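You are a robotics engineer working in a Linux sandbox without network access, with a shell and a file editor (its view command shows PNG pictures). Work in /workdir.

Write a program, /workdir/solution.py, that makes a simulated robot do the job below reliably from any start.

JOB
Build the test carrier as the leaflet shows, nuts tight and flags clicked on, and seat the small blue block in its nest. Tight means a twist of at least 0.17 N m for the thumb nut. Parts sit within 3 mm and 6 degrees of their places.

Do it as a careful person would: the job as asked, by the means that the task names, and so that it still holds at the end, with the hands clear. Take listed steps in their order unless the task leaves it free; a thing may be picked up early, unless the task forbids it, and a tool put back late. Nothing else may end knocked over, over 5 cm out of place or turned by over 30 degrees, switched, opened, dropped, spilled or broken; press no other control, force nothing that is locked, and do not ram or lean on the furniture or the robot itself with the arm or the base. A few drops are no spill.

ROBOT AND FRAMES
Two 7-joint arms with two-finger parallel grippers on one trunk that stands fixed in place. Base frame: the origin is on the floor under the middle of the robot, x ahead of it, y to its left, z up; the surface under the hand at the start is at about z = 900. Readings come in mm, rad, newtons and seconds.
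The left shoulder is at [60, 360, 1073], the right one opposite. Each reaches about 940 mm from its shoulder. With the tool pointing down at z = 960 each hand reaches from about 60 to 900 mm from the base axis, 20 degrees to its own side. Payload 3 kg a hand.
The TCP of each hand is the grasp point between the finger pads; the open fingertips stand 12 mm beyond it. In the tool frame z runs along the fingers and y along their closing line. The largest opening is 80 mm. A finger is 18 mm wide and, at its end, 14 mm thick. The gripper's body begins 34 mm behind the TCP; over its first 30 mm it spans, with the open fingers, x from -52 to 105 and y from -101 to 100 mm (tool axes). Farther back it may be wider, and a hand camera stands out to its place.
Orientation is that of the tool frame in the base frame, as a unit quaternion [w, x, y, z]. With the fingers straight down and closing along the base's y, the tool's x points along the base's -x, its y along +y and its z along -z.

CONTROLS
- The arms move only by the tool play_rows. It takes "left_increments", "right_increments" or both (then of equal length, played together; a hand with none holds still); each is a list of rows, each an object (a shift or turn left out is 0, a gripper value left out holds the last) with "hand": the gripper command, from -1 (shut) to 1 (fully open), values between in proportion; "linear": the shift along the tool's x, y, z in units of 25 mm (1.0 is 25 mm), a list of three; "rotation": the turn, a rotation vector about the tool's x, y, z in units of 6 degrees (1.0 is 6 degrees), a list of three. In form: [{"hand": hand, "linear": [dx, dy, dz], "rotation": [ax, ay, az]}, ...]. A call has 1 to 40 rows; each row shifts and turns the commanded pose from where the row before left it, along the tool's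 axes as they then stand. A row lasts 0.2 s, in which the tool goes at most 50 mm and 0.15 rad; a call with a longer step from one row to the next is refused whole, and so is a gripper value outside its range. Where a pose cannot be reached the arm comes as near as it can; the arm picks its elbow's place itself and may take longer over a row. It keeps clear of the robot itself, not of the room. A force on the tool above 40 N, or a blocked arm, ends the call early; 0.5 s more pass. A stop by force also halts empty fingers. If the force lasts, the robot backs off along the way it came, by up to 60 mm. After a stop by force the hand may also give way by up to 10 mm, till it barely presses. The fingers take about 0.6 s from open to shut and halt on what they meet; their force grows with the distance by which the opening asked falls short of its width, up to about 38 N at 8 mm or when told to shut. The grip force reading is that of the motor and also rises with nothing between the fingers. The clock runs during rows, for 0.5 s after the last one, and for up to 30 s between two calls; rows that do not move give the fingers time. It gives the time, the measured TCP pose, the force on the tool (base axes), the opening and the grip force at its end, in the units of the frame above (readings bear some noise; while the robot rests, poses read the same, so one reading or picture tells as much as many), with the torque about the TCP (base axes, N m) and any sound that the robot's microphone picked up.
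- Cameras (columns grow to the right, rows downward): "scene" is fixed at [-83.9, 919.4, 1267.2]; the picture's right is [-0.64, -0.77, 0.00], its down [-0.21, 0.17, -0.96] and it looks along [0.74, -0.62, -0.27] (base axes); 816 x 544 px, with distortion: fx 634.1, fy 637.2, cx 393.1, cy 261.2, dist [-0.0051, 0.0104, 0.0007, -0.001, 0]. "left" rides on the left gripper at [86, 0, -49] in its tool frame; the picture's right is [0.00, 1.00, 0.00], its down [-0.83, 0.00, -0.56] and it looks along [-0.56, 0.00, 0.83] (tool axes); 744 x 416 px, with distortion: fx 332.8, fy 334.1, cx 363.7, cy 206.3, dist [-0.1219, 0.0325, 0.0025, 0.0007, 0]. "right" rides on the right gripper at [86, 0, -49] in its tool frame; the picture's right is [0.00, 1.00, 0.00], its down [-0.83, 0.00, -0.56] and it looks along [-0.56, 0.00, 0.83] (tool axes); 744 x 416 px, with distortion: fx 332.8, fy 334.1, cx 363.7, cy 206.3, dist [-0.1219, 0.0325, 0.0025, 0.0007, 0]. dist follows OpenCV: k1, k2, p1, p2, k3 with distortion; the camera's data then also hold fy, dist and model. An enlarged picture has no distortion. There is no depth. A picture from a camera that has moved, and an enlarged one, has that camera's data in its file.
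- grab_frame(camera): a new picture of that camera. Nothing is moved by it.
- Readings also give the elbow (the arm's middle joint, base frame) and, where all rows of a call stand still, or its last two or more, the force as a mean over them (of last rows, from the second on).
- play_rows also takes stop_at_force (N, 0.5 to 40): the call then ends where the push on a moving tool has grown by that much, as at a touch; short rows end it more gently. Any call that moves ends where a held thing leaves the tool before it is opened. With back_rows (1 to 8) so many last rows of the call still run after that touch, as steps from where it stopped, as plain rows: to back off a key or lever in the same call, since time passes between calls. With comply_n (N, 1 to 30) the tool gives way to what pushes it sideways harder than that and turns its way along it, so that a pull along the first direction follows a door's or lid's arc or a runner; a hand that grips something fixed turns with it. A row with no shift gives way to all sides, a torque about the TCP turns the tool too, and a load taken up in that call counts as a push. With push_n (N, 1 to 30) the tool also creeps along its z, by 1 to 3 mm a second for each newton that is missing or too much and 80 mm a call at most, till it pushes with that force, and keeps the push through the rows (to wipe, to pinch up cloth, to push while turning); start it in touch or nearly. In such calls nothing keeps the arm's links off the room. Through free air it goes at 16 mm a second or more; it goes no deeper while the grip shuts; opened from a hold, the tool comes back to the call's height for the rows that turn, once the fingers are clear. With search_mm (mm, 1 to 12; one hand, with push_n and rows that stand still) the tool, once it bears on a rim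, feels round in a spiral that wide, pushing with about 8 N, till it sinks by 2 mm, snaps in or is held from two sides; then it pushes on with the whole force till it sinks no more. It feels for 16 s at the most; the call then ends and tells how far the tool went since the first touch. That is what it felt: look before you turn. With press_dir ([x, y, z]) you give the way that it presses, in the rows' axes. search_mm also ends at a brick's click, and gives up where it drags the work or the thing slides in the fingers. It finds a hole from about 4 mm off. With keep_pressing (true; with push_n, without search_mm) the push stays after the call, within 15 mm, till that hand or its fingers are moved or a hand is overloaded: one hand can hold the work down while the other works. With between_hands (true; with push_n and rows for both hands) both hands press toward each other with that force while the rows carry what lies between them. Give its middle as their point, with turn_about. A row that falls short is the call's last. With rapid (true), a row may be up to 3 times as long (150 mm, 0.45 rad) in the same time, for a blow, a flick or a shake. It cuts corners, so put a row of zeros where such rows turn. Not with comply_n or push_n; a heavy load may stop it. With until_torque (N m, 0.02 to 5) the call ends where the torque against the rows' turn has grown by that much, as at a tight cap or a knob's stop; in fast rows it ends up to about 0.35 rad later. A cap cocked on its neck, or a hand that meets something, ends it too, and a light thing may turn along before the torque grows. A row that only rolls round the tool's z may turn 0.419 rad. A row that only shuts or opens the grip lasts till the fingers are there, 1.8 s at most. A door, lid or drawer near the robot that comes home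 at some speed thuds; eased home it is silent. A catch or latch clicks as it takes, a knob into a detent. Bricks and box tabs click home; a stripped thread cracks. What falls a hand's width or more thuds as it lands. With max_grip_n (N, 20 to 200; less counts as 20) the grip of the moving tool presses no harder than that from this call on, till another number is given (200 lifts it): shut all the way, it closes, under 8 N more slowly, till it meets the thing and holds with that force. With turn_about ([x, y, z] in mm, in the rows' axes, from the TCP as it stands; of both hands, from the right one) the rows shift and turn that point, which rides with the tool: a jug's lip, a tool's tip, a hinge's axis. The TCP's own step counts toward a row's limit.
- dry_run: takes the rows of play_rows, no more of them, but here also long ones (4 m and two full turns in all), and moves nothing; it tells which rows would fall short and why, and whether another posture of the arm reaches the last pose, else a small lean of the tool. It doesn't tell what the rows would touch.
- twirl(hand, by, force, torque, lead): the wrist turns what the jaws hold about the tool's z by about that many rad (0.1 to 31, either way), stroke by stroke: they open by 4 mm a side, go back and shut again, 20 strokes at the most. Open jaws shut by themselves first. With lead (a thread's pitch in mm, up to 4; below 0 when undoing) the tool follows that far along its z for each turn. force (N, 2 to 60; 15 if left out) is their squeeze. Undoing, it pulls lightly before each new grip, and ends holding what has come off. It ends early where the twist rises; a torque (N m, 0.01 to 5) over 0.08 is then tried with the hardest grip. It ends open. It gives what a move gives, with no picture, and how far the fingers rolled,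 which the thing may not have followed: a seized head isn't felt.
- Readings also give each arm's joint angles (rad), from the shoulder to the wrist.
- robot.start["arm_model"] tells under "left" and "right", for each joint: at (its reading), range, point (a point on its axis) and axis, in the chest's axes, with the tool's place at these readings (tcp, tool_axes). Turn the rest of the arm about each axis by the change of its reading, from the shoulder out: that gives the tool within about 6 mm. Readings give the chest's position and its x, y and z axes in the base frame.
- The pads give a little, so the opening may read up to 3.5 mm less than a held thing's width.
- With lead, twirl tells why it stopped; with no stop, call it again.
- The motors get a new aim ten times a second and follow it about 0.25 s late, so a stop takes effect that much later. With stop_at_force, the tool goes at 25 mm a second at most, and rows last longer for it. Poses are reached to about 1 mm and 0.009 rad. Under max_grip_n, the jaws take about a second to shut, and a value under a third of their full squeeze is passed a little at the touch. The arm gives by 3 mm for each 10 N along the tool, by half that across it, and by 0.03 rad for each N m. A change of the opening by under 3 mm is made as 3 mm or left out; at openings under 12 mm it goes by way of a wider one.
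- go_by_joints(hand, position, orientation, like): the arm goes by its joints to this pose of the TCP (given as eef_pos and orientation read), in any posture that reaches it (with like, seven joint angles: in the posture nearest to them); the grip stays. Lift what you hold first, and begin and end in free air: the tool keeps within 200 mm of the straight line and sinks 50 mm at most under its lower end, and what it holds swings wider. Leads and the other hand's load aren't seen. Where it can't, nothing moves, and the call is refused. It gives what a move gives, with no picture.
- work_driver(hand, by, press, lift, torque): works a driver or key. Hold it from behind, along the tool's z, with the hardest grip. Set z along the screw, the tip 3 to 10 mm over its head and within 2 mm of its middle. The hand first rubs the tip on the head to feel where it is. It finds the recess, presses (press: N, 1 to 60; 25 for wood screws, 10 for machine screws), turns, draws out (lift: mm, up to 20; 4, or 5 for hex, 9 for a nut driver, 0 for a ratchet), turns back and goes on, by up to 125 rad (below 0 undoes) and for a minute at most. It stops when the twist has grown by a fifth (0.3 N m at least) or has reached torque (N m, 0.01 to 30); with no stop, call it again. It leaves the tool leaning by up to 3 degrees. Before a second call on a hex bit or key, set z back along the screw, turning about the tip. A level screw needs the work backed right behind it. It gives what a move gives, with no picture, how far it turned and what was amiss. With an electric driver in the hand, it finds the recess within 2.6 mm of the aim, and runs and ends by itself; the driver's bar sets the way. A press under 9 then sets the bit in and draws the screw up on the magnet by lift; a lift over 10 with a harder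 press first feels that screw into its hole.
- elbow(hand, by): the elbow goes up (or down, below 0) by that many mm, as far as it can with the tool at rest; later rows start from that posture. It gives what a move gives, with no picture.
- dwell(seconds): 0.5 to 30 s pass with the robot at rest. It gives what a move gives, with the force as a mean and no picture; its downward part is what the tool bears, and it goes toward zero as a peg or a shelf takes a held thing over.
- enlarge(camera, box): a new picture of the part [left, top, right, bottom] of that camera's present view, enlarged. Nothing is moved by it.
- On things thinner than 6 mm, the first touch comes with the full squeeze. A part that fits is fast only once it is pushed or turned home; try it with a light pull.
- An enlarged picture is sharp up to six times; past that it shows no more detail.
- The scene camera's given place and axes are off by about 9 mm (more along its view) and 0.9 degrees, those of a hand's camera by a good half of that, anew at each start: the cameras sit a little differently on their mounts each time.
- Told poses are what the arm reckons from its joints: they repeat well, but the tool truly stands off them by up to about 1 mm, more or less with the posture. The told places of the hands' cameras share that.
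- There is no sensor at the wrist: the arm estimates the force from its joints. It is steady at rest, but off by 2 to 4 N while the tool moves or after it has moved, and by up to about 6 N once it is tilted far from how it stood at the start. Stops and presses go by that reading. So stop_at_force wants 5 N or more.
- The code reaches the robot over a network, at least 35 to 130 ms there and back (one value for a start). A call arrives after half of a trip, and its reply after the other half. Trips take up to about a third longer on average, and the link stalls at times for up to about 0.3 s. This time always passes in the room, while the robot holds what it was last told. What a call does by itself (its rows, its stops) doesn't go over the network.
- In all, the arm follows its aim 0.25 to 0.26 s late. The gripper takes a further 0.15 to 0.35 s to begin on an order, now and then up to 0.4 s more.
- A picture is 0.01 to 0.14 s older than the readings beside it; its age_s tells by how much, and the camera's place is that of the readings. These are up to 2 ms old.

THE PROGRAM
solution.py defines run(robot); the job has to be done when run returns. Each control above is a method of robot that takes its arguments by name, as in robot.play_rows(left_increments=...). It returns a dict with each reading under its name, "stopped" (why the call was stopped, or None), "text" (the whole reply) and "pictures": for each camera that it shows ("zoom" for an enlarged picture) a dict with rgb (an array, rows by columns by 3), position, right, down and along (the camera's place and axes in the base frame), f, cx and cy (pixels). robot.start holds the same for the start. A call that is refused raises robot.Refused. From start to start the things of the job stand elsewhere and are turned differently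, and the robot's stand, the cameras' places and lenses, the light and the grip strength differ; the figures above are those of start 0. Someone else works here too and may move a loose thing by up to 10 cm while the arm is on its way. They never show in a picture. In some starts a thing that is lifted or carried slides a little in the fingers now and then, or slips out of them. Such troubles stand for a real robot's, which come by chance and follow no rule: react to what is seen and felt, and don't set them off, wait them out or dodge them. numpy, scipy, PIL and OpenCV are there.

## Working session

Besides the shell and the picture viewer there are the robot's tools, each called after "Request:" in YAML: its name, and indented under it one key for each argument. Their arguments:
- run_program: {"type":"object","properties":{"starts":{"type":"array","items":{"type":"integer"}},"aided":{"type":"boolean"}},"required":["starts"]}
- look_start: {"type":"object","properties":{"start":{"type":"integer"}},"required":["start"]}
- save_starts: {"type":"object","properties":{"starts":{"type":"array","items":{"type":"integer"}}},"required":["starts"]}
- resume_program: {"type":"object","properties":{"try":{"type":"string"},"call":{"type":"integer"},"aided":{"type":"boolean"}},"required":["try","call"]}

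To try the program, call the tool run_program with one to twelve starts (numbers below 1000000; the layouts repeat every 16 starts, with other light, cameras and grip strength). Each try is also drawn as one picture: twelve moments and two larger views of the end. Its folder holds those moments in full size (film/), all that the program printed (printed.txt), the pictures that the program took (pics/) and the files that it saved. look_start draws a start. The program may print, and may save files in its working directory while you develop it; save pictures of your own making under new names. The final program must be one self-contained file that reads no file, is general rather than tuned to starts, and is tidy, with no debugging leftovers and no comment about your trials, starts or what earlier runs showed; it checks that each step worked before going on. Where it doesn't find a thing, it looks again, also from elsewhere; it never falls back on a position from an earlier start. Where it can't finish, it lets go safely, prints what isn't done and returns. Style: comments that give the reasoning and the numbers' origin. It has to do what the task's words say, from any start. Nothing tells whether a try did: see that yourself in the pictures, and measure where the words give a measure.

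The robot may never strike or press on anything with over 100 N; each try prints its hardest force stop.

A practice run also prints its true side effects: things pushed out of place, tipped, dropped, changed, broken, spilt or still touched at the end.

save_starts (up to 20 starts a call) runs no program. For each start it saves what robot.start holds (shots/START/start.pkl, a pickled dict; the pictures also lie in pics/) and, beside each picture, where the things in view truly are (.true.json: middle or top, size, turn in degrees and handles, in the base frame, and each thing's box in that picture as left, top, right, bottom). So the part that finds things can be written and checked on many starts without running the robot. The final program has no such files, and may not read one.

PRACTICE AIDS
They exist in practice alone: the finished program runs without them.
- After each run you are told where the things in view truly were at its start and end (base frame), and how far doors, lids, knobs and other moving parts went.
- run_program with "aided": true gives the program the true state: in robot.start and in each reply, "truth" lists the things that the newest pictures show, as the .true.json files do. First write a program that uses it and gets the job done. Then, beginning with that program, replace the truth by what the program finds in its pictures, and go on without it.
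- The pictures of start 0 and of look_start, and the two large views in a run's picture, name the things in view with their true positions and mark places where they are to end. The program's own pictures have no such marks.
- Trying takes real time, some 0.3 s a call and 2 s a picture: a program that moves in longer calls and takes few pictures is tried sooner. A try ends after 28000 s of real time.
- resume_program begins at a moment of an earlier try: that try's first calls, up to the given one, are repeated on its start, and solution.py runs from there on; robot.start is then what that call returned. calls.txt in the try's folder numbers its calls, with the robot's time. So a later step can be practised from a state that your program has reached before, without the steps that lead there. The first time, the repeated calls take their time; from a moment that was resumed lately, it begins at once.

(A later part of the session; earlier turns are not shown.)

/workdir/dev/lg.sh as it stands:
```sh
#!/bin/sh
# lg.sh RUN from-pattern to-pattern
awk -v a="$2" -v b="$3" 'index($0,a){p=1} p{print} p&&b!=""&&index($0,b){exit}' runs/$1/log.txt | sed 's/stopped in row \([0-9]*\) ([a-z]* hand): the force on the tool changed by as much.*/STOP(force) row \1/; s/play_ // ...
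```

Request:
run_program:
  starts: [32,33,34,36,37,38,39,40,42,44,46,47]
  aided: true

```text
start 32: the program ran to its end; ended at 145 s after 72 calls; force stops 0; side effects: none; picture: runs/021_start32/film.png
truly, at the start (base frame, mm): belt jig middle [684.0, 220.0, 935.0], turned -76.0 degrees; belt bracket middle [575.0, 375.0, 915.0], turned -2.0 degrees; carrier puck middle [658.0, 62.0, 912.0], turned -174.0 degrees; spacer middle [551.0, 23.0, 908.0], turned -44.0 degrees; washer middle [535.0, 169.0, 914.0], turned -91.0 degrees; spacer middle [553.0, 226.0, 908.0], turned 94.0 degrees; washer middle [533.0, 115.0, 914.0], turned -91.0 degrees; small block middle [942.0, 119.0, 922.0], turned -138.0 degrees; thumb nut middle [557.0, -66.0, 913.0], turned -30.0 degrees; sensor flag middle [649.0, -32.0, 913.0], turned 125.0 degrees; thumb nut middle [654.0, -153.0, 913.0], turned 57.0 degrees; sensor flag middle [702.0, -47.0, 913.0], turned -103.0 degrees; parts rest middle [575.0, 375.0, 906.0], turned -2.0 degrees; parts rest middle [534.0, 142.0, 906.0], turned -1.0 degrees; carrier leaflet middle [631.0, 655.0, 1033.0], turned -87.0 degrees; plastic cup middle [800.0, 370.0, 938.0], turned -90.0 degrees
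truly, at the end (base frame, mm): belt jig middle [684.0, 220.0, 935.0], turned -75.0 degrees; belt bracket middle [684.0, 220.0, 926.0], turned -75.0 degrees; carrier puck middle [658.0, 62.0, 912.0], turned -174.0 degrees; spacer middle [551.0, 23.0, 908.0], turned -44.0 degrees; washer middle [535.0, 169.0, 914.0], turned -91.0 degrees; spacer middle [542.0, 319.0, 908.0], turned 74.0 degrees; washer middle [533.0, 115.0, 914.0], turned -91.0 degrees; small block middle [942.0, 119.0, 922.0], turned -138.0 degrees; thumb nut middle [557.0, -66.0, 913.0], turned -30.0 degrees; sensor flag middle [649.0, -32.0, 913.0], turned 125.0 degrees; thumb nut middle [654.0, -153.0, 913.0], turned 57.0 degrees; sensor flag middle [702.0, -47.0, 913.0], turned -103.0 degrees; parts rest middle [534.0, 142.0, 906.0], turned -1.0 degrees; parts rest middle [575.0, 375.0, 906.0], turned -2.0 degrees; main switch middle [491.0, 200.0, 770.0], turned to 0.0 degrees (shut 0.0, open 90.0); plastic cup middle [810.0, 250.0, 938.0], turned -90.0 degrees
truly, parts that move: main switch turns from 0 (shut) to 90 (open) degrees: 0 at the start, 0 to 0 on the way, 0 at the end
Setback: the spacer has moved.
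Traceback (most recent call last):
  File "solution.py", line 1866, in run
    try: _run0(robot)
         ~~~~~^^^^^^^
  File "solution.py", line 1768, in run
    job.mount(steps[0])
    ~~~~~~~~~^^^^^^^^^^
  File "solution.py", line 1726, in mount
    self.find_lost(seat)
    ~~~~~~~~~~~~~~^^^^^^
  File "solution.py", line 1716, in find_lost
    self.relocate(part, (seat.pose[2, 3], COUNTER + LEDGE) if is_due else ())
    ~~~~~~~~~~~~~^^^^^^^^^^^^^^^^^^^^^^^^^^^^^^^^^^^^^^^^^^^^^^^^^^^^^^^^^^^^
  File "solution.py", line 1841, in g
    r=f(self,*a,**k)
  File "solution.py", line 1312, in relocate
    stances = [raised(stance, z) for z in {round(z) for z in levels} for stance in part.shape.stances()]
                                                                                   ~~~~~~~~~~~~~~~~~~^^
  File "solution.py", line 189, in stances
    poses += [shift(z=self.height) @ turn('y', 180)] * (self.height > 2 * self.radius)
             ~~~~~~~~~~~~~~~~~~~~~~~~~~~~~~~~~~~~~~~~^~~~~~~~~~~~~~~~~~~~~~~~~~~~~~~~~
TypeError: can't multiply sequence by non-int of type 'numpy.bool'

start 33: the program ran to its end; ended at 279 s after 135 calls; force stops 0; side effects: tc washer0 is still touched; picture: runs/021_start33/film.png
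truly, at the start (base frame, mm): belt jig middle [638.0, 48.0, 935.0], turned 90.0 degrees; belt bracket middle [599.0, 179.0, 915.0], turned 2.0 degrees; carrier puck middle [648.0, -107.0, 912.0], turned -4.0 degrees; spacer middle [517.0, -118.0, 908.0], turned 74.0 degrees; washer middle [532.0, 105.0, 914.0], turned -101.0 degrees; spacer middle [789.0, 6.0, 908.0], turned 33.0 degrees; washer middle [521.0, 53.0, 914.0], turned -101.0 degrees; small block middle [892.0, 7.0, 922.0], turned -83.0 degrees; thumb nut middle [707.0, -245.0, 913.0], turned 165.0 degrees; sensor flag middle [774.0, -112.0, 913.0], turned -152.0 degrees; thumb nut middle [660.0, -192.0, 913.0], turned 104.0 degrees; sensor flag middle [541.0, -63.0, 913.0], turned 161.0 degrees; parts rest middle [599.0, 179.0, 906.0], turned 2.0 degrees; parts rest middle [526.0, 79.0, 906.0], turned -11.0 degrees; carrier leaflet middle [611.0, 484.0, 1033.0], turned -85.0 degrees; plastic cup middle [800.0, 220.0, 938.0], turned -90.0 degrees
truly, at the end (base frame, mm): belt jig middle [638.0, 48.0, 935.0], turned 90.0 degrees; belt bracket middle [638.0, 48.0, 926.0], turned 90.0 degrees; carrier puck middle [638.0, 49.0, 957.0], turned 90.0 degrees; spacer middle [637.0, 8.0, 937.0], turned 88.0 degrees; washer middle [531.0, 105.0, 1001.0], turned -101.0 degrees; spacer middle [638.0, 88.0, 937.0], turned 47.0 degrees; washer middle [521.0, 53.0, 914.0], turned -101.0 degrees; small block middle [892.0, 7.0, 922.0], turned -83.0 degrees; thumb nut middle [707.0, -245.0, 913.0], turned 165.0 degrees; sensor flag middle [774.0, -112.0, 913.0], turned -152.0 degrees; thumb nut middle [660.0, -192.0, 913.0], turned 104.0 degrees; sensor flag middle [541.0, -63.0, 913.0], turned 161.0 degrees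; parts rest middle [526.0, 79.0, 906.0], turned -11.0 degrees; parts rest middle [599.0, 179.0, 906.0], turned 2.0 degrees; main switch middle [491.0, 50.0, 770.0], turned to 0.0 degrees (shut 0.0, open 90.0); plastic cup middle [810.0, 100.0, 938.0], turned -90.0 degrees
truly, parts that move: main switch turns from 0 (shut) to 90 (open) degrees: 0 at the start, 0 to 0 on the way, 0 at the end; first lane key slides from 0 (shut) to 5 (open) mm: -0 at the start, -0 to -0 on the way, -0 at the end
Setback: there is no room to set the washer down.
Setback: there is no room to set the washer down.
Setback: there is no room to set the washer down.
Setback: there is no room to set the washer down.
Setback: there is no room to set the washer down.
Setback: there is no room to set the washer down.
Setback: there is no room to set the washer down.
Setback: there is no room to set the washer down.
Setback: there is no room to set the washer down.
Setback: there is no room to set the washer down.
Setback: there is no room to set the washer down.
Setback: there is no room to set the washer down.
Stopped: the washer could not be put in its place. Not done: washer, washer, thumb nut, thumb nut, flag, flag, block.
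The hand is not clear of the work: there is no room to set the washer down.

start 34: the program ran to its end; ended at 499 s after 241 calls; force stops 0; side effects: none; picture: runs/021_start34/film.png
truly, at the start (base frame, mm): belt jig middle [534.0, 51.0, 935.0], turned -101.0 degrees; belt bracket middle [519.0, 207.0, 915.0], turned -5.0 degrees; carrier puck middle [538.0, -135.0, 912.0], turned -106.0 degrees; spacer middle [692.0, -91.0, 908.0], turned -170.0 degrees; washer middle [413.0, 126.0, 914.0], turned -91.0 degrees; spacer middle [644.0, 109.0, 908.0], turned 165.0 degrees; washer middle [412.0, 72.0, 914.0], turned -91.0 degrees; small block middle [757.0, -160.0, 922.0], turned -89.0 degrees; thumb nut middle [660.0, -198.0, 913.0], turned -75.0 degrees; sensor flag middle [445.0, -56.0, 913.0], turned -154.0 degrees; thumb nut middle [470.0, -241.0, 913.0], turned 55.0 degrees; sensor flag middle [528.0, -257.0, 913.0], turned 106.0 degrees; parts rest middle [519.0, 207.0, 906.0], turned -5.0 degrees; plastic cup middle [700.0, 220.0, 938.0], turned -90.0 degrees; parts rest middle [412.0, 99.0, 906.0], turned -1.0 degrees; plastic cup middle [710.0, 100.0, 938.0], turned -90.0 degrees
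truly, at the end (base frame, mm): belt jig middle [534.0, 51.0, 935.0], turned -101.0 degrees; belt bracket middle [534.0, 51.0, 926.0], turned -101.0 degrees; carrier puck middle [535.0, 51.0, 957.0], turned -101.0 degrees; spacer middle [526.0, 12.0, 937.0], turned -146.0 degrees; washer middle [527.0, 13.0, 955.0], turned -103.0 degrees; spacer middle [542.0, 91.0, 937.0], turned 169.0 degrees; small block middle [757.0, -160.0, 922.0], turned -89.0 degrees; thumb nut middle [542.0, 91.0, 970.0], turned -64.0 degrees; sensor flag middle [445.0, -56.0, 913.0], turned -154.0 degrees; thumb nut middle [451.0, -191.0, 913.0], turned -4.0 degrees; sensor flag middle [528.0, -257.0, 913.0], turned 106.0 degrees; carrier leaflet middle [539.0, 501.0, 1033.0], turned -86.0 degrees; parts rest middle [412.0, 99.0, 906.0], turned -1.0 degrees; main switch middle [391.0, 50.0, 770.0], turned to 0.0 degrees (shut 0.0, open 90.0); plastic cup middle [710.0, 100.0, 938.0], turned -90.0 degrees
truly, parts that move: sugar syrup pump slides from 0 (shut) to 13 (open) mm: -0 at the start, -0 to -0 on the way, -0 at the end; main switch turns from 0 (shut) to 90 (open) degrees: 0 at the start, 0 to 0 on the way, 0 at the end
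Setback: the thumb nut has not come along.
Traceback (most recent call last):
  File "solution.py", line 1866, in run
    try: _run0(robot)
         ~~~~~^^^^^^^
  File "solution.py", line 1768, in run
    job.mount(steps[0])
    ~~~~~~~~~^^^^^^^^^^
  File "solution.py", line 1726, in mount
    self.find_lost(seat)
    ~~~~~~~~~~~~~~^^^^^^
  File "solution.py", line 1716, in find_lost
    self.relocate(part, (seat.pose[2, 3], COUNTER + LEDGE) if is_due else ())
    ~~~~~~~~~~~~~^^^^^^^^^^^^^^^^^^^^^^^^^^^^^^^^^^^^^^^^^^^^^^^^^^^^^^^^^^^^
  File "solution.py", line 1841, in g
    r=f(self,*a,**k)
  File "solution.py", line 1312, in relocate
    stances = [raised(stance, z) for z in {round(z) for z in levels} for stance in part.shape.stances()]
                                                                                   ~~~~~~~~~~~~~~~~~~^^
  File "solution.py", line 189, in stances
    poses += [shift(z=self.height) @ turn('y', 180)] * (self.height > 2 * self.radius)
             ~~~~~~~~~~~~~~~~~~~~~~~~~~~~~~~~~~~~~~~~^~~~~~~~~~~~~~~~~~~~~~~~~~~~~~~~~
TypeError: can't multiply sequence by non-int of type 'numpy.bool'

start 36: the program ran to its end; ended at 591 s after 238 calls; force stops 0; side effects: none; picture: runs/021_start36/film.png
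truly, at the start (base frame, mm): belt jig middle [604.0, 191.0, 935.0], turned -88.0 degrees; belt bracket middle [603.0, 311.0, 915.0], turned 13.0 degrees; carrier puck middle [797.0, 40.0, 912.0], turned -103.0 degrees; spacer middle [683.0, -1.0, 908.0], turned -111.0 degrees; washer middle [464.0, 113.0, 914.0], turned -79.0 degrees; spacer middle [472.0, 301.0, 908.0], turned 93.0 degrees; washer middle [475.0, 60.0, 914.0], turned -79.0 degrees; small block middle [580.0, -12.0, 922.0], turned 111.0 degrees; thumb nut middle [479.0, -100.0, 913.0], turned 154.0 degrees; sensor flag middle [583.0, 65.0, 913.0], turned -95.0 degrees; thumb nut middle [704.0, -163.0, 913.0], turned -127.0 degrees; sensor flag middle [611.0, -166.0, 913.0], turned 159.0 degrees; parts rest middle [603.0, 311.0, 906.0], turned 13.0 degrees; carrier leaflet middle [590.0, 594.0, 1033.0], turned -85.0 degrees; plastic cup middle [750.0, 320.0, 938.0], turned -90.0 degrees; spirit measure middle [760.0, 430.0, 944.0], turned -90.0 degrees
truly, at the end (base frame, mm): belt jig middle [603.0, 193.0, 935.0], turned -88.0 degrees; belt bracket middle [603.0, 194.0, 926.0], turned 92.0 degrees; carrier puck middle [603.0, 194.0, 957.0], turned -88.0 degrees; spacer middle [604.0, 153.0, 937.0], turned -110.0 degrees; washer middle [602.0, 233.0, 955.0], turned -78.0 degrees; spacer middle [602.0, 233.0, 937.0], turned 81.0 degrees; washer middle [605.0, 154.0, 955.0], turned -91.0 degrees; small block middle [580.0, -12.0, 922.0], turned 111.0 degrees; thumb nut middle [602.0, 233.0, 970.0], turned 157.0 degrees; sensor flag middle [583.0, 65.0, 913.0], turned -95.0 degrees; thumb nut middle [752.0, -106.0, 912.0], turned 125.0 degrees; sensor flag middle [611.0, -166.0, 913.0], turned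 159.0 degrees; parts rest middle [470.0, 86.0, 906.0], turned 11.0 degrees; first lane key middle [453.0, -238.0, 775.0], slid to -0.0 (shut 0.0, open 5.0); carrier leaflet middle [590.0, 594.0, 1033.0], turned -85.0 degrees; plastic cup middle [760.0, 200.0, 938.0], turned -90.0 degrees
truly, parts that move: main switch turns from 0 (shut) to 90 (open) degrees: 0 at the start, 0 to 0 on the way, 0 at the end; sugar syrup pump slides from 0 (shut) to 13 (open) mm: -0 at the start, -0 to -0 on the way, -0 at the end; first lane key slides from 0 (shut) to 5 (open) mm: -0 at the start, -0 to -0 on the way, -0 at the end; second lane key slides from 0 (shut) to 5 (open) mm: -0 at the start, -0 to -0 on the way, -0 at the end
Setback: the thumb nut has moved.
Traceback (most recent call last):
  File "solution.py", line 1866, in run
    try: _run0(robot)
         ~~~~~^^^^^^^
  File "solution.py", line 1768, in run
    job.mount(steps[0])
    ~~~~~~~~~^^^^^^^^^^
  File "solution.py", line 1726, in mount
    self.find_lost(seat)
    ~~~~~~~~~~~~~~^^^^^^
  File "solution.py", line 1716, in find_lost
    self.relocate(part, (seat.pose[2, 3], COUNTER + LEDGE) if is_due else ())
    ~~~~~~~~~~~~~^^^^^^^^^^^^^^^^^^^^^^^^^^^^^^^^^^^^^^^^^^^^^^^^^^^^^^^^^^^^
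  File "solution.py", line 1841, in g
    r=f(self,*a,**k)
  File "solution.py", line 1312, in relocate
    stances = [raised(stance, z) for z in {round(z) for z in levels} for stance in part.shape.stances()]
                                                                                   ~~~~~~~~~~~~~~~~~~^^
  File "solution.py", line 189, in stances
    poses += [shift(z=self.height) @ turn('y', 180)] * (self.height > 2 * self.radius)
             ~~~~~~~~~~~~~~~~~~~~~~~~~~~~~~~~~~~~~~~~^~~~~~~~~~~~~~~~~~~~~~~~~~~~~~~~~
TypeError: can't multiply sequence by non-int of type 'numpy.bool'

start 37: the program ran to its end; ended at 944 s after 332 calls; force stops 0; side effects: none; picture: runs/021_start37/film.png
truly, at the start (base frame, mm): belt jig middle [571.0, 53.0, 935.0], turned -96.0 degrees; belt bracket middle [630.0, 209.0, 915.0], turned 2.0 degrees; carrier puck middle [615.0, -105.0, 912.0], turned -90.0 degrees; spacer middle [531.0, 191.0, 908.0], turned -48.0 degrees; washer middle [465.0, 28.0, 914.0], turned -92.0 degrees; spacer middle [665.0, 134.0, 908.0], turned 9.0 degrees; washer middle [464.0, -26.0, 914.0], turned -92.0 degrees; small block middle [749.0, -37.0, 922.0], turned 94.0 degrees; thumb nut middle [641.0, -265.0, 913.0], turned -103.0 degrees; sensor flag middle [461.0, 176.0, 913.0], turned 83.0 degrees; thumb nut middle [476.0, -85.0, 913.0], turned -38.0 degrees; sensor flag middle [575.0, -259.0, 913.0], turned 49.0 degrees; carrier leaflet middle [571.0, 476.0, 1033.0], turned -83.0 degrees; parts rest middle [630.0, 209.0, 906.0], turned 2.0 degrees; spirit measure middle [760.0, 330.0, 944.0], turned -90.0 degrees; plastic cup middle [750.0, 220.0, 938.0], turned -90.0 degrees
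truly, at the end (base frame, mm): 
Setback: the bracket has not come along.
Setback: the bracket is not where it was.
Setback: the bracket is not where it was.
Setback: the left hand has no clear way to [ 760.  484. 1110.].
Setback: the left hand has no clear way to [ 760.  484. 1110.].
Setback: the bracket is not where it was.
Setback: the bracket is not where it was.
Setback: the bracket is not where it was.
Setback: the bracket is not where it was.
Setback: the bracket is not where it was.
Setback: the bracket is not where it was.
Setback: the bracket is not where it was.
Stopped: the bracket could not be put in its place. Not done: bracket, spacer, spacer, puck, washer, washer, thumb nut, thumb nut, flag, flag, block.

start 38: the program ran to its end; ended at 664 s after 315 calls; force stops 0; side effects: none; picture: runs/021_start38/film.png
truly, at the start (base frame, mm): belt jig middle [594.0, 76.0, 935.0], turned -105.0 degrees; belt bracket middle [568.0, 214.0, 915.0], turned 0.0 degrees; carrier puck middle [586.0, -89.0, 912.0], turned -172.0 degrees; spacer middle [770.0, 27.0, 908.0], turned -23.0 degrees; washer middle [472.0, 62.0, 914.0], turned -100.0 degrees; spacer middle [492.0, -147.0, 908.0], turned 49.0 degrees; washer middle [462.0, 9.0, 914.0], turned -100.0 degrees; small block middle [808.0, -48.0, 922.0], turned -18.0 degrees; thumb nut middle [719.0, -72.0, 913.0], turned -36.0 degrees; sensor flag middle [463.0, -39.0, 913.0], turned -26.0 degrees; thumb nut middle [555.0, -247.0, 913.0], turned -99.0 degrees; sensor flag middle [671.0, -169.0, 913.0], turned -12.0 degrees; parts rest middle [568.0, 214.0, 906.0], turned 0.0 degrees; carrier leaflet middle [577.0, 464.0, 1033.0], turned -88.0 degrees; parts rest middle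 [467.0, 36.0, 906.0], turned -10.0 degrees; plastic cup middle [750.0, 220.0, 938.0], turned -90.0 degrees
truly, at the end (base frame, mm): belt jig middle [594.0, 76.0, 935.0], turned -105.0 degrees; belt bracket middle [594.0, 76.0, 926.0], turned 75.0 degrees; carrier puck middle [594.0, 76.0, 956.0], turned -105.0 degrees; spacer middle [604.0, 114.0, 937.0], turned -22.0 degrees; washer middle [604.0, 115.0, 955.0], turned -85.0 degrees; spacer middle [583.0, 37.0, 937.0], turned 64.0 degrees; washer middle [584.0, 37.0, 955.0], turned -100.0 degrees; small block middle [808.0, -48.0, 922.0], turned -18.0 degrees; thumb nut middle [604.0, 115.0, 970.0], turned -44.0 degrees; sensor flag middle [555.0, 86.0, 968.0], turned -87.0 degrees; thumb nut middle [583.0, 37.0, 970.0], turned -98.0 degrees; sensor flag middle [671.0, -169.0, 913.0], turned -12.0 degrees; parts rest middle [467.0, 36.0, 906.0], turned -10.0 degrees; parts rest middle [568.0, 214.0, 906.0], turned 0.0 degrees; plastic cup middle [760.0, 100.0, 938.0], turned -90.0 degrees; plastic cup middle [750.0, 220.0, 938.0], turned -90.0 degrees
truly, parts that move: main switch turns from 0 (shut) to 90 (open) degrees: 0 at the start, 0 to 0 on the way, 0 at the end; sugar syrup pump slides from 0 (shut) to 13 (open) mm: -0 at the start, -0 to -0 on the way, -0 at the end; first lane key slides from 0 (shut) to 5 (open) mm: -0 at the start, -0 to -0 on the way, -0 at the end
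Traceback (most recent call last):
  File "solution.py", line 1866, in run
    try: _run0(robot)
         ~~~~~^^^^^^^
  File "solution.py", line 1768, in run
    job.mount(steps[0])
    ~~~~~~~~~^^^^^^^^^^
  File "solution.py", line 1736, in mount
    self.inspect(part, seat)
    ~~~~~~~~~~~~^^^^^^^^^^^^
  File "solution.py", line 1841, in g
    r=f(self,*a,**k)
  File "solution.py", line 1628, in inspect
    self.find_lost(seat)
    ~~~~~~~~~~~~~~^^^^^^
  File "solution.py", line 1716, in find_lost
    self.relocate(part, (seat.pose[2, 3], COUNTER + LEDGE) if is_due else ())
    ~~~~~~~~~~~~~^^^^^^^^^^^^^^^^^^^^^^^^^^^^^^^^^^^^^^^^^^^^^^^^^^^^^^^^^^^^
  File "solution.py", line 1841, in g
    r=f(self,*a,**k)
  File "solution.py", line 1312, in relocate
    stances = [raised(stance, z) for z in {round(z) for z in levels} for stance in part.shape.stances()]
                                                                                   ~~~~~~~~~~~~~~~~~~^^
  File "solution.py", line 189, in stances
    poses += [shift(z=self.height) @ turn('y', 180)] * (self.height > 2 * self.radius)
             ~~~~~~~~~~~~~~~~~~~~~~~~~~~~~~~~~~~~~~~~^~~~~~~~~~~~~~~~~~~~~~~~~~~~~~~~~
TypeError: can't multiply sequence by non-int of type 'numpy.bool'

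start 39: the program ran to its end; ended at 324 s after 144 calls; force stops 0; side effects: none; picture: runs/021_start39/film.png
truly, at the start (base frame, mm): belt jig middle [611.0, 164.0, 935.0], turned 170.0 degrees; belt bracket middle [605.0, 261.0, 915.0], turned -6.0 degrees; carrier puck middle [657.0, -97.0, 912.0], turned 68.0 degrees; spacer middle [546.0, -68.0, 908.0], turned 31.0 degrees; washer middle [482.0, 194.0, 914.0], turned -103.0 degrees; spacer middle [495.0, 85.0, 908.0], turned -135.0 degrees; washer middle [470.0, 142.0, 914.0], turned -103.0 degrees; small block middle [660.0, 57.0, 922.0], turned -111.0 degrees; thumb nut middle [646.0, -254.0, 913.0], turned 148.0 degrees; sensor flag middle [557.0, 25.0, 913.0], turned -21.0 degrees; thumb nut middle [532.0, -212.0, 913.0], turned 3.0 degrees; sensor flag middle [470.0, -219.0, 913.0], turned -80.0 degrees; carrier leaflet middle [570.0, 537.0, 1033.0], turned -83.0 degrees; parts rest middle [605.0, 261.0, 906.0], turned -6.0 degrees; spirit measure middle [760.0, 380.0, 944.0], turned -90.0 degrees; plastic cup middle [750.0, 270.0, 938.0], turned -90.0 degrees
truly, at the end (base frame, mm): belt jig middle [611.0, 164.0, 935.0], turned 170.0 degrees; belt bracket middle [611.0, 163.0, 926.0], turned -10.0 degrees; carrier puck middle [611.0, 164.0, 957.0], turned 170.0 degrees; washer middle [482.0, 194.0, 914.0], turned -103.0 degrees; spacer middle [572.0, 170.0, 937.0], turned -128.0 degrees; washer middle [470.0, 142.0, 914.0], turned -103.0 degrees; small block middle [660.0, 57.0, 922.0], turned -111.0 degrees; thumb nut middle [646.0, -254.0, 913.0], turned 148.0 degrees; sensor flag middle [557.0, 25.0, 913.0], turned -21.0 degrees; thumb nut middle [532.0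, -212.0, 913.0], turned 3.0 degrees; sensor flag middle [470.0, -219.0, 913.0], turned -80.0 degrees; carrier leaflet middle [570.0, 537.0, 1033.0], turned -83.0 degrees
truly, parts that move: main switch turns from 0 (shut) to 90 (open) degrees: 0 at the start, 0 to 0 on the way, 0 at the end; first lane key slides from 0 (shut) to 5 (open) mm: -0 at the start, -0 to -0 on the way, -0 at the end
Setback: there is no room to grasp the washer.
Setback: there is no room to grasp the washer.
Setback: there is no room to grasp the washer.
Setback: there is no room to grasp the washer.
Setback: there is no room to grasp the washer.
Setback: there is no room to grasp the washer.
Setback: there is no room to grasp the washer.
Setback: there is no room to grasp the washer.
Setback: there is no room to grasp the washer.
Setback: there is no room to grasp the washer.
Setback: there is no room to grasp the washer.
Setback: there is no room to grasp the washer.
Stopped: the washer could not be put in its place. Not done: washer, washer, thumb nut, thumb nut, flag, flag, block.

start 40: the program ran to its end; ended at 410 s after 191 calls; force stops 0; side effects: none; picture: runs/021_start40/film.png
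truly, at the start (base frame, mm): belt jig middle [618.0, 201.0, 935.0], turned -84.0 degrees; belt bracket middle [684.0, 345.0, 915.0], turned -28.0 degrees; carrier puck middle [665.0, 45.0, 912.0], turned -90.0 degrees; spacer middle [593.0, 365.0, 908.0], turned -102.0 degrees; washer middle [512.0, 280.0, 914.0], turned -75.0 degrees; spacer middle [522.0, 112.0, 908.0], turned -139.0 degrees; washer middle [526.0, 228.0, 914.0], turned -75.0 degrees; small block middle [727.0, 186.0, 922.0], turned -4.0 degrees; thumb nut middle [796.0, 130.0, 913.0], turned -113.0 degrees; sensor flag middle [539.0, 68.0, 913.0], turned 152.0 degrees; thumb nut middle [710.0, 245.0, 913.0], turned -112.0 degrees; sensor flag middle [676.0, -158.0, 913.0], turned -72.0 degrees; parts rest middle [519.0, 254.0, 906.0], turned 15.0 degrees; carrier leaflet middle [615.0, 643.0, 1033.0], turned -84.0 degrees; parts rest middle [684.0, 345.0, 906.0], turned -28.0 degrees; first lane key middle [503.0, -188.0, 775.0], slid to -0.0 (shut 0.0, open 5.0)
truly, at the end (base frame, mm): belt jig middle [618.0, 201.0, 935.0], turned -84.0 degrees; belt bracket middle [618.0, 202.0, 926.0], turned -84.0 degrees; carrier puck middle [618.0, 201.0, 957.0], turned -83.0 degrees; spacer middle [614.0, 241.0, 937.0], turned -110.0 degrees; washer middle [623.0, 161.0, 955.0], turned -84.0 degrees; spacer middle [623.0, 161.0, 937.0], turned -132.0 degrees; washer middle [614.0, 241.0, 955.0], turned -99.0 degrees; small block middle [727.0, 186.0, 922.0], turned -4.0 degrees; thumb nut middle [796.0, 130.0, 913.0], turned -113.0 degrees; sensor flag middle [539.0, 68.0, 913.0], turned 152.0 degrees; thumb nut middle [710.0, 245.0, 913.0], turned -112.0 degrees; sensor flag middle [676.0,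 -158.0, 913.0], turned -72.0 degrees; carrier leaflet middle [615.0, 643.0, 1033.0], turned -84.0 degrees
truly, parts that move: first lane key slides from 0 (shut) to 5 (open) mm: -0 at the start, -0 to -0 on the way, -0 at the end; main switch turns from 0 (shut) to 90 (open) degrees: 0 at the start, 0 to 0 on the way, 0 at the end
Setback: the washer is not in its place.
Setback: there is no room to grasp the washer.
Setback: there is no room to grasp the washer.
Setback: there is no room to grasp the washer.
Setback: there is no room to grasp the washer.
Setback: there is no room to grasp the washer.
Setback: there is no room to grasp the washer.
Setback: there is no room to grasp the washer.
Setback: there is no room to grasp the washer.
Setback: there is no room to grasp the washer.
Setback: there is no room to grasp the washer.
Setback: there is no room to grasp the washer.
Stopped: the washer could not be put in its place. Not done: washer, thumb nut, thumb nut, flag, flag, block.

start 42: the program ran to its end; ended at 319 s after 141 calls; force stops 0; side effects: none; picture: runs/021_start42/film.png
truly, at the start (base frame, mm): belt jig middle [672.0, 73.0, 935.0], turned 86.0 degrees; belt bracket middle [560.0, 248.0, 915.0], turned -27.0 degrees; carrier puck middle [574.0, -92.0, 912.0], turned 78.0 degrees; spacer middle [730.0, 183.0, 908.0], turned 86.0 degrees; washer middle [562.0, 168.0, 914.0], turned -93.0 degrees; spacer middle [845.0, 72.0, 908.0], turned 154.0 degrees; washer middle [559.0, 114.0, 914.0], turned -93.0 degrees; small block middle [769.0, 38.0, 922.0], turned -11.0 degrees; thumb nut middle [642.0, -204.0, 913.0], turned 8.0 degrees; sensor flag middle [720.0, -37.0, 913.0], turned -110.0 degrees; thumb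 nut middle [672.0, -48.0, 913.0], turned -14.0 degrees; sensor flag middle [552.0, 56.0, 913.0], turned -61.0 degrees; carrier leaflet middle [629.0, 528.0, 1033.0], turned -90.0 degrees; parts rest middle [560.0, 248.0, 906.0], turned -27.0 degrees; parts rest middle [560.0, 141.0, 906.0], turned -3.0 degrees; plastic cup middle [800.0, 270.0, 938.0], turned -90.0 degrees
truly, at the end (base frame, mm): belt jig middle [672.0, 73.0, 935.0], turned 86.0 degrees; belt bracket middle [672.0, 73.0, 926.0], turned -94.0 degrees; carrier puck middle [672.0, 73.0, 957.0], turned 86.0 degrees; spacer middle [674.0, 113.0, 937.0], turned 97.0 degrees; washer middle [562.0, 168.0, 914.0], turned -93.0 degrees; spacer middle [670.0, 33.0, 937.0], turned 118.0 degrees; washer middle [559.0, 114.0, 914.0], turned -93.0 degrees; small block middle [769.0, 38.0, 922.0], turned -11.0 degrees; thumb nut middle [642.0, -204.0, 913.0], turned 8.0 degrees; sensor flag middle [720.0, -37.0, 913.0], turned -110.0 degrees; thumb nut middle [672.0, -48.0, 913.0], turned -14.0 degrees; sensor flag middle [552.0, 56.0, 913.0], turned -61.0 degrees; carrier leaflet middle [629.0, 528.0, 1033.0], turned -90.0 degrees
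truly, parts that move: main switch turns from 0 (shut) to 90 (open) degrees: 0 at the start, 0 to 0 on the way, 0 at the end; sugar syrup pump slides from 0 (shut) to 13 (open) mm: -0 at the start, -0 to -0 on the way, -0 at the end
Setback: there is no room to grasp the washer.
Setback: there is no room to grasp the washer.
Setback: there is no room to grasp the washer.
Setback: there is no room to grasp the washer.
Setback: there is no room to grasp the washer.
Setback: there is no room to grasp the washer.
Setback: there is no room to grasp the washer.
Setback: there is no room to grasp the washer.
Setback: there is no room to grasp the washer.
Setback: there is no room to grasp the washer.
Setback: there is no room to grasp the washer.
Setback: there is no room to grasp the washer.
Stopped: the washer could not be put in its place. Not done: washer, washer, thumb nut, thumb nut, flag, flag, block.

start 44: the program ran to its end; ended at 897 s after 411 calls; force stops 0; side effects: none; picture: runs/021_start44/film.png
truly, at the start (base frame, mm): belt jig middle [576.0, 80.0, 935.0], turned -93.0 degrees; belt bracket middle [545.0, 222.0, 915.0], turned -29.0 degrees; carrier puck middle [748.0, -36.0, 912.0], turned -15.0 degrees; spacer middle [663.0, 121.0, 908.0], turned 82.0 degrees; washer middle [481.0, 150.0, 914.0], turned -89.0 degrees; spacer middle [464.0, -34.0, 908.0], turned -176.0 degrees; washer middle [482.0, 96.0, 914.0], turned -89.0 degrees; small block middle [573.0, -164.0, 922.0], turned -74.0 degrees; thumb nut middle [685.0, -255.0, 913.0], turned -179.0 degrees; sensor flag middle [602.0, -105.0, 913.0], turned 118.0 degrees; thumb nut middle [820.0, -207.0, 913.0], turned 21.0 degrees; sensor flag middle [623.0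, -39.0, 913.0], turned 67.0 degrees; parts rest middle [545.0, 222.0, 906.0], turned -29.0 degrees; parts rest middle [482.0, 123.0, 906.0], turned 1.0 degrees; carrier leaflet middle [586.0, 516.0, 1033.0], turned -87.0 degrees; plastic cup middle [750.0, 220.0, 938.0], turned -90.0 degrees
truly, at the end (base frame, mm): belt jig middle [576.0, 81.0, 935.0], turned -94.0 degrees; belt bracket middle [576.0, 81.0, 926.0], turned -94.0 degrees; carrier puck middle [576.0, 81.0, 956.0], turned 86.0 degrees; spacer middle [579.0, 121.0, 937.0], turned 81.0 degrees; washer middle [574.0, 41.0, 955.0], turned -107.0 degrees; spacer middle [574.0, 41.0, 937.0], turned -168.0 degrees; washer middle [579.0, 121.0, 955.0], turned -124.0 degrees; small block middle [573.0, -164.0, 922.0], turned -74.0 degrees; thumb nut middle [579.0, 121.0, 970.0], turned -180.0 degrees; sensor flag middle [602.0, -105.0, 913.0], turned 118.0 degrees; thumb nut middle [574.0, 41.0, 970.0], turned 21.0 degrees; sensor flag middle [616.0, 78.0, 967.0], turned -12.0 degrees; carrier leaflet middle [586.0, 516.0, 1033.0], turned -87.0 degrees
truly, parts that move: main switch turns from 0 (shut) to 90 (open) degrees: 0 at the start, 0 to 0 on the way, 0 at the end; sugar syrup pump slides from 0 (shut) to 13 (open) mm: -0 at the start, -0 to -0 on the way, -0 at the end; first lane key slides from 0 (shut) to 5 (open) mm: -0 at the start, -0 to -0 on the way, -0 at the end; first cup carrier slides from 0 (shut) to 395 (open) mm: 0 at the start, 0 to 0 on the way, 0 at the end
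Setback: the right hand stopped 13 mm short (None).
Setback: the right hand stopped 18 mm short (None).
Setback: the right hand stopped 18 mm short (None).
Setback: the right hand stopped 18 mm short (None).
Setback: the right hand stopped 17 mm short (None).
Setback: the right hand stopped 17 mm short (None).
Setback: the right hand stopped 18 mm short (None).
Setback: the right hand stopped 18 mm short (None).
Setback: the right hand stopped 17 mm short (None).
Setback: the right hand stopped 18 mm short (None).
Setback: the right hand stopped 17 mm short (None).
Setback: the right hand stopped 17 mm short (None).
Stopped: the flag could not be put in its place. Not done: flag, flag, block.

start 46: the program ran to its end; ended at 397 s after 175 calls; force stops 0; side effects: none; picture: runs/021_start46/film.png
truly, at the start (base frame, mm): belt jig middle [474.0, 139.0, 935.0], turned -100.0 degrees; belt bracket middle [416.0, 275.0, 915.0], turned -10.0 degrees; carrier puck middle [781.0, -11.0, 912.0], turned -72.0 degrees; spacer middle [399.0, 25.0, 908.0], turned 41.0 degrees; washer middle [366.0, 131.0, 914.0], turned -90.0 degrees; spacer middle [429.0, -34.0, 908.0], turned -37.0 degrees; washer middle [366.0, 77.0, 914.0], turned -90.0 degrees; small block middle [592.0, 107.0, 922.0], turned 100.0 degrees; thumb nut middle [406.0, -103.0, 913.0], turned 178.0 degrees; sensor flag middle [682.0, 86.0, 913.0], turned -46.0 degrees; thumb nut middle [516.0, -151.0, 913.0], turned 64.0 degrees; sensor flag middle [511.0, -217.0, 913.0], turned 43.0 degrees; plastic cup middle [650.0, 320.0, 938.0], turned -90.0 degrees; sugar syrup pump middle [872.0, 300.0, 1115.0], slid to -0.0 (shut 0.0, open 13.0); spirit measure middle [660.0, 430.0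, 944.0], turned -90.0 degrees; plastic cup middle [660.0, 200.0, 938.0], turned -90.0 degrees
truly, at the end (base frame, mm): belt jig middle [474.0, 139.0, 935.0], turned -100.0 degrees; belt bracket middle [474.0, 139.0, 926.0], turned -100.0 degrees; carrier puck middle [474.0, 139.0, 957.0], turned -100.0 degrees; spacer middle [482.0, 178.0, 937.0], turned 45.0 degrees; washer middle [482.0, 178.0, 955.0], turned -81.0 degrees; washer middle [467.0, 99.0, 955.0], turned -85.0 degrees; small block middle [592.0, 107.0, 922.0], turned 100.0 degrees; thumb nut middle [406.0, -103.0, 913.0], turned 178.0 degrees; sensor flag middle [682.0, 86.0, 913.0], turned -46.0 degrees; thumb nut middle [516.0, -151.0, 913.0], turned 64.0 degrees; sensor flag middle [511.0, -217.0, 913.0], turned 43.0 degrees; carrier leaflet middle [467.0, 558.0, 1033.0], turned -84.0 degrees; parts rest middle [416.0, 275.0, 906.0], turned -10.0 degrees
truly, parts that move: sugar syrup pump slides from 0 (shut) to 13 (open) mm: -0 at the start, -0 to -0 on the way, -0 at the end; main switch turns from 0 (shut) to 90 (open) degrees: 0 at the start, 0 to 0 on the way, 0 at the end
Setback: the washer is not in its place.
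Setback: there is no room to grasp the washer.
Setback: there is no room to grasp the washer.
Setback: there is no room to grasp the washer.
Setback: there is no room to grasp the washer.
Setback: there is no room to grasp the washer.
Setback: there is no room to grasp the washer.
Setback: there is no room to grasp the washer.
Setback: there is no room to grasp the washer.
Setback: there is no room to grasp the washer.
Setback: there is no room to grasp the washer.
Setback: there is no room to grasp the washer.
Stopped: the washer could not be put in its place. Not done: washer, thumb nut, thumb nut, flag, flag, block.

start 47: the program ran to its end; ended at 879 s after 427 calls; force stops 0; side effects: none; picture: runs/021_start47/film.png
truly, at the start (base frame, mm): belt jig middle [623.0, 32.0, 935.0], turned -100.0 degrees; belt bracket middle [561.0, 160.0, 915.0], turned -14.0 degrees; carrier puck middle [706.0, -183.0, 912.0], turned -153.0 degrees; spacer middle [867.0, -71.0, 908.0], turned -64.0 degrees; washer middle [527.0, 31.0, 914.0], turned -106.0 degrees; spacer middle [547.0, -78.0, 908.0], turned -4.0 degrees; washer middle [513.0, -21.0, 914.0], turned -106.0 degrees; small block middle [769.0, -61.0, 922.0], turned 68.0 degrees; thumb nut middle [501.0, -179.0, 913.0], turned -165.0 degrees; sensor flag middle [732.0, 87.0, 913.0], turned 70.0 degrees; thumb nut middle [572.0, -144.0, 913.0], turned 106.0 degrees; sensor flag middle [605.0, -309.0, 913.0], turned 57.0 degrees; carrier leaflet middle [624.0, 427.0, 1033.0], turned -87.0 degrees; parts rest middle [561.0, 160.0, 906.0], turned -14.0 degrees; parts rest middle [520.0, 5.0, 906.0], turned -16.0 degrees; plastic cup middle [800.0, 170.0, 938.0], turned -90.0 degrees
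truly, at the end (base frame, mm): belt jig middle [623.0, 32.0, 935.0], turned -100.0 degrees; belt bracket middle [623.0, 32.0, 926.0], turned -100.0 degrees; carrier puck middle [624.0, 32.0, 956.0], turned -100.0 degrees; spacer middle [617.0, -8.0, 937.0], turned -61.0 degrees; washer middle [630.0, 71.0, 955.0], turned -86.0 degrees; spacer middle [630.0, 71.0, 937.0], turned 19.0 degrees; washer middle [616.0, -8.0, 955.0], turned -101.0 degrees; small block middle [769.0, -61.0, 922.0], turned 68.0 degrees; thumb nut middle [617.0, -8.0, 970.0], turned -167.0 degrees; sensor flag middle [584.0, 39.0, 967.0], turned 61.0 degrees; thumb nut middle [630.0, 71.0, 970.0], turned 109.0 degrees; sensor flag middle [605.0, -309.0, 913.0], turned 57.0 degrees; carrier leaflet middle [624.0, 427.0, 1033.0], turned -87.0 degrees
truly, parts that move: main switch turns from 0 (shut) to 90 (open) degrees: 0 at the start, 0 to 0 on the way, 0 at the end; sugar syrup pump slides from 0 (shut) to 13 (open) mm: -0 at the start, -0 to -0 on the way, -0 at the end
Setback: the right hand stopped 12 mm short (None).
Setback: the right hand stopped 17 mm short (None).
Setback: the right hand stopped 17 mm short (None).
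Setback: the right hand stopped 18 mm short (None).
Setback: the right hand stopped 17 mm short (None).
Setback: the right hand stopped 18 mm short (None).
Setback: the right hand stopped 16 mm short (None).
Setback: the right hand stopped 16 mm short (None).
Setback: the right hand stopped 16 mm short (None).
Setback: the right hand stopped 16 mm short (None).
Setback: the right hand stopped 17 mm short (None).
Setback: the right hand stopped 16 mm short (None).
Stopped: the flag could not be put in its place. Not done: flag, flag, block.
```

```bash
cd /workdir; echo == 44; W=210 dev/lg.sh 021_start44 "> click_on" "" | head -24; echo == 38; tail -32 runs/021_start38/log.txt | head -12 | cut -c1-330;  echo == 40; grep -n "not in its place" -B22 runs/021_start40/log.txt | grep -v "play_" | sed 's/  */ /g' | cut -c1-250 | tail -22
```

```text
== 44
> click_on flag [1304 real, 62 cpu]
 #317 t729 r n3 hand2 [614.7 77.7 1035.9 -87.1 -0.1 0.2] F [2.2, -1.1, 0.7] w 1.8 (1s) 
 #318 look 63 right
 fit v63 0.93 jig [576.2 80.3 900.5 86.2 0. -0. ] ERR [0.2 0.3 1. ] yaw 0.2 tt 0; bracket [576.3 80.2 924.4 86.5 0. -0. ] ERR [0.3 0.2 0.9] yaw 0.5 tt 0; puck [575.6 80.6 945.3 -94. -0. 0. ] ERR [-0.4 -0.4 1.3]
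 #319 t732 r n8 stop10 [614.7 77.9 996.5 -87.1 0. 0.1] F [0.0, 0.1, 0.1] w 1.8 (2s) 
 #320 t734 r n8 stop6 [616.1 77.2 993.4 -87. 0. 0.1] F [0.1, -0.5, 2.1] w 1.8 (4s) STOP(force) row 7
 #321 t737 r n12 [616.2 77.7 992. -87.1 -0.3 0.2] F [-4.8, -5.5, 22.1] w 2.2 (9s) heard: snap
 #322 t738 r n5 [616.1 77.6 1022.6 -87.1 -0.1 -0.1] F [1.0, 0.4, -0.7] w 1.8 (2s) 
!!! Setback: the right hand stopped 13 mm short (None).
> inspect flag [1323 real, 63 cpu]
 #323 look 64 right
 fit v64 0.89 jig [576.6 80.1 900.5 86.2 0. -0. ] ERR [0.6 0.1 1. ] yaw 0.2 tt 0; bracket [576.7 79.9 924.4 86.4 0. -0. ] ERR [0.7 -0.1 0.9] yaw 0.4 tt 0; puck [576. 80.4 945.3 -94. -0. 0. ] ERR [0. -0.6 1.3] y
 fit v64 1.00 flag [616.1 77.4 953.3 -79. -0.4 -0.2] ERR [0.1 -0.5 -0.9] yaw -0.0 tt 0;
> click_on flag [1325 real, 63 cpu]
 #324 t740 r n3 hand2 [616. 77.4 1035.9 -87.1 0.4 0.2] F [2.0, 0.1, -1.0] w 1.8 (1s) 
 #325 look 65 right
 fit v65 0.95 jig [576.3 80.1 900.5 86.3 0. -0. ] ERR [0.3 0.1 1. ] yaw 0.3 tt 0; bracket [576.4 80. 924.5 86.5 0. -0. ] ERR [0.4 -0. 1. ] yaw 0.5 tt 0; puck [575.7 80.4 945.4 -94. -0. 0. ] ERR [-0.3 -0.6 1.4] 
 #326 t742 r n8 stop10 [616.4 77.7 996.5 -87.1 0.4 0.2] F [1.0, 0.9, 1.5] w 1.8 (2s) 
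 #327 t745 r n8 stop6 [615.4 78. 992. -87.2 -0.1 -0.1] F [0.7, 0.1, 1.9] w 1.8 (4s) STOP(force) row 8
 #328 t748 r n12 [615.5 78.1 991.9 -87.2 -0.5 0.1] F [-4.6, -4.4, 21.0] w 1.8 (8s) 
 #329 t751 r n12 [615.6 78.1 991.8 -87.2 -0.5 0.2] F [-7.3, -7.0, 30.5] w 1.8 (7s) 
 #330 t752 r n5 [615.9 78.3 1018.3 -87.1 -0.1 -0.1] F [-0.2, 0.7, 0.2] w 1.8 (2s) 
!!! Setback: the right hand stopped 18 mm short (None).
> inspect flag [1350 real, 63 cpu]
== 38
     fit v62 0.95 jig [592.9  76.  900.4  74.7  -0.   -0. ] ERR [-1.1  0.   0.9] yaw -0.3 truetilt 0; bracket [ 592.8   76.3  923.9 -105.4    0.     0. ] ERR [-1.2  0.3  0.4] yaw -0.4 truetilt 0; puck [593.2  76.1 944.9  74.6  -0.   -0. ] ERR [-0.8  0.1  0.9] yaw -0.4 truetilt 0;
     fit v62 0.93 flag [554.8  86.4 955.1 -60.4  -0.4   0.2] ERR [-0.3  0.4 -0.1] yaw 0.0 truetilt 0;
> relocate flag [1187 real, 44 cpu]
!!! Traceback (most recent call last):
  File "solution.py", line 1866, in run
    try: _run0(robot)
         ~~~~~^^^^^^^
  File "solution.py", line 1768, in run
    job.mount(steps[0])
    ~~~~~~~~~^^^^^^^^^^
  File "solution.py", line 1736, in mount
    self.inspect(part, seat)
== 40
347- fit v53 0.48 washer [541. 71.7 924. 0. -0. 0. ] ERR [-82. -89.3 -29.5] yaw 0.0 truetilt 0; washer [541. 71.7 924. 0. -0. 0. ] ERR [-82. -89.3 -29.5] yaw 0.0 truetilt 0; washer [541. 71.7 924. 0. -0. 0. ] ERR [-82. -89.3 -29.5] yaw 0.0 truetilt 0
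348- fit v53 0.48 washer [653. 270.3 924. -0. -0. -0. ] ERR [ 39. 29.3 -29.5] yaw -0.0 truetilt 0; washer [653. 270.3 924. -0. -0. -0. ] ERR [ 39. 29.3 -29.5] yaw -0.0 truetilt 0; washer [653. 270.3 924. -0. -0. -0. ] ERR [ 39. 29.3 -29.5] yaw -0.0 t
349- fit v53 0.47 washer [613.8 237.7 971. 0. 0. 0. ] ERR [-0.2 -3.3 17.5] yaw 0.0 truetilt 0; washer [613.8 237.7 971. 0. 0. 0. ] ERR [-0.2 -3.3 17.5] yaw 0.0 truetilt 0; washer [613.8 237.7 971. 0. 0. 0. ] ERR [-0.2 -3.3 17.5] yaw 0.0 truetilt 0;
350- fit v53 0.40 washer [750.1 138.5 971. -0. -0. -0. ] ERR [127.1 -22.5 17.5] yaw -0.0 truetilt 0; washer [750.1 138.5 971. -0. -0. -0. ] ERR [127.1 -22.5 17.5] yaw -0.0 truetilt 0; washer [750.1 138.5 971. -0. -0. -0. ] ERR [127.1 -22.5 17.5] yaw 
351- fit v53 0.42 washer [763.2 148.9 971. 0. 0. 0. ] ERR [140.2 -12.1 17.5] yaw 0.0 truetilt 0; washer [763.2 148.9 971. 0. 0. 0. ] ERR [140.2 -12.1 17.5] yaw 0.0 truetilt 0; washer [763.2 148.9 971. 0. 0. 0. ] ERR [140.2 -12.1 17.5] yaw 0.0 truetil
352- fit v53 0.40 washer [716.2 316.4 913. 0. -0. -0. ] ERR [102.2 75.4 -40.5] yaw 0.0 truetilt 0; washer [716.2 316.4 913. 0. -0. -0. ] ERR [102.2 75.4 -40.5] yaw 0.0 truetilt 0; washer [716.2 316.4 913. 0. -0. -0. ] ERR [102.2 75.4 -40.5] yaw 0.0 t
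353- fit v53 0.47 washer [534.3 219.5 913. 0. 0. 0. ] ERR [-79.7 -21.5 -40.5] yaw 0.0 truetilt 0; washer [534.3 219.5 913. 0. 0. 0. ] ERR [-79.7 -21.5 -40.5] yaw 0.0 truetilt 0; washer [534.3 219.5 913. 0. 0. 0. ] ERR [-79.7 -21.5 -40.5] yaw 0.0 true
354- fit v53 0.43 washer [703.2 241.6 945. 0. -0. 0. ] ERR [89.2 0.6 -8.5] yaw 0.0 truetilt 0; washer [703.2 241.6 945. 0. -0. 0. ] ERR [89.2 0.6 -8.5] yaw 0.0 truetilt 0; washer [703.2 241.6 945. 0. -0. 0. ] ERR [89.2 0.6 -8.5] yaw 0.0 truetilt 0;
355- fit v53 0.40 washer [711.1 174.1 945. -0. 0. 0. ] ERR [88.1 13.1 -8.5] yaw -0.0 truetilt 0; washer [711.1 174.1 945. -0. 0. 0. ] ERR [88.1 13.1 -8.5] yaw -0.0 truetilt 0; washer [711.1 174.1 945. -0. 0. 0. ] ERR [88.1 13.1 -8.5] yaw -0.0 truetil
356- fit v53 0.45 washer [779.2 139.4 945. 0. 0. -0. ] ERR [156.2 -21.6 -8.5] yaw 0.0 truetilt 0; washer [779.2 139.4 945. 0. 0. -0. ] ERR [156.2 -21.6 -8.5] yaw 0.0 truetilt 0; washer [779.2 139.4 945. 0. 0. -0. ] ERR [156.2 -21.6 -8.5] yaw 0.0 true
357- fit v53 0.76 washer [614. 241.3 953. 0. -0. -0. ] ERR [ 0. 0.3 -0.5] yaw 0.0 truetilt 0; washer [614. 241.3 953. 0. -0. -0. ] ERR [ 0. 0.3 -0.5] yaw 0.0 truetilt 0; washer [614. 241.3 953. 0. -0. -0. ] ERR [ 0. 0.3 -0.5] yaw 0.0 truetilt 0;
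358- fit v53 0.49 washer [596.9 218.9 953. -0. 0. 0. ] ERR [-17.1 -22.1 -0.5] yaw -0.0 truetilt 0; washer [596.9 218.9 953. -0. 0. 0. ] ERR [-17.1 -22.1 -0.5] yaw -0.0 truetilt 0; washer [596.9 218.9 953. -0. 0. 0. ] ERR [-17.1 -22.1 -0.5] yaw -0.0 t
359- fit v53 0.78 washer [623. 161. 953. 0. 0. 0.] ERR [ 0. 0. -0.5] yaw 0.0 truetilt 0; washer [623. 161. 953. 0. 0. 0.] ERR [ 0. 0. -0.5] yaw 0.0 truetilt 0; washer [623. 161. 953. 0. 0. 0.] ERR [ 0. 0. -0.5] yaw 0.0 truetilt 0;
360- fit v53 0.78 washer [613.8 241.1 954. -0. -0. 0. ] ERR [-0.2 0.1 0.5] yaw -0.0 truetilt 0; washer [613.8 241.1 954. -0. -0. 0. ] ERR [-0.2 0.1 0.5] yaw -0.0 truetilt 0; washer [613.8 241.1 954. -0. -0. 0. ] ERR [-0.2 0.1 0.5] yaw -0.0 truetilt 0
361- fit v53 0.52 washer [596.8 218.8 954. -0. 0. 0. ] ERR [-17.2 -22.2 0.5] yaw -0.0 truetilt 0; washer [596.8 218.8 954. -0. 0. 0. ] ERR [-17.2 -22.2 0.5] yaw -0.0 truetilt 0; washer [596.8 218.8 954. -0. 0. 0. ] ERR [-17.2 -22.2 0.5] yaw -0.0 true
362- fit v53 0.77 washer [623.1 161.1 954. 0. 0. -0. ] ERR [0.1 0.1 0.5] yaw 0.0 truetilt 0; washer [623.1 161.1 954. 0. 0. -0. ] ERR [0.1 0.1 0.5] yaw 0.0 truetilt 0; washer [623.1 161.1 954. 0. 0. -0. ] ERR [0.1 0.1 0.5] yaw 0.0 truetilt 0;
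363- fit v53 0.76 washer [613.8 241.3 956. -0. 0. 0. ] ERR [-0.2 0.3 2.5] yaw -0.0 truetilt 0; washer [613.8 241.3 956. -0. 0. 0. ] ERR [-0.2 0.3 2.5] yaw -0.0 truetilt 0; washer [613.8 241.3 956. -0. 0. 0. ] ERR [-0.2 0.3 2.5] yaw -0.0 truetilt 0;
364- fit v53 0.61 washer [598.3 219. 956. -0. -0. 0. ] ERR [-15.7 -22. 2.5] yaw 0.0 truetilt 0; washer [598.3 219. 956. -0. -0. 0. ] ERR [-15.7 -22. 2.5] yaw 0.0 truetilt 0; washer [598.3 219. 956. -0. -0. 0. ] ERR [-15.7 -22. 2.5] yaw 0.0 truetilt 0
365- fit v53 0.40 washer [655.4 200.5 956. 0. 0. 0. ] ERR [32.4 39.5 2.5] yaw 0.0 truetilt 0; washer [655.4 200.5 956. 0. 0. 0. ] ERR [32.4 39.5 2.5] yaw 0.0 truetilt 0; washer [655.4 200.5 956. 0. 0. 0. ] ERR [32.4 39.5 2.5] yaw 0.0 truetilt 0;
366- fit v53 0.82 washer [613.9 241.7 955.8 -0.2 -1.1 12.7] ERR [-0.2 0.3 2.3] yaw 0.0 truetilt 0; washer [613.9 241.7 955.8 -0.2 -1.1 12.7] ERR [-0.2 0.3 2.3] yaw 0.0 truetilt 0; washer [613.9 241.7 955.8 -0.2 -1.1 12.7] ERR [-0.2 0.3 2.3] yaw 0.0 t
367- found washer [613.8 241.1 954. -0. -0. 0. ] truth [([623.0, 161.0, 955.0], -84.0, 0), ([614.0, 241.0, 955.0], -99.0, 0)]
368:!!! Setback: the washer is not in its place.
```

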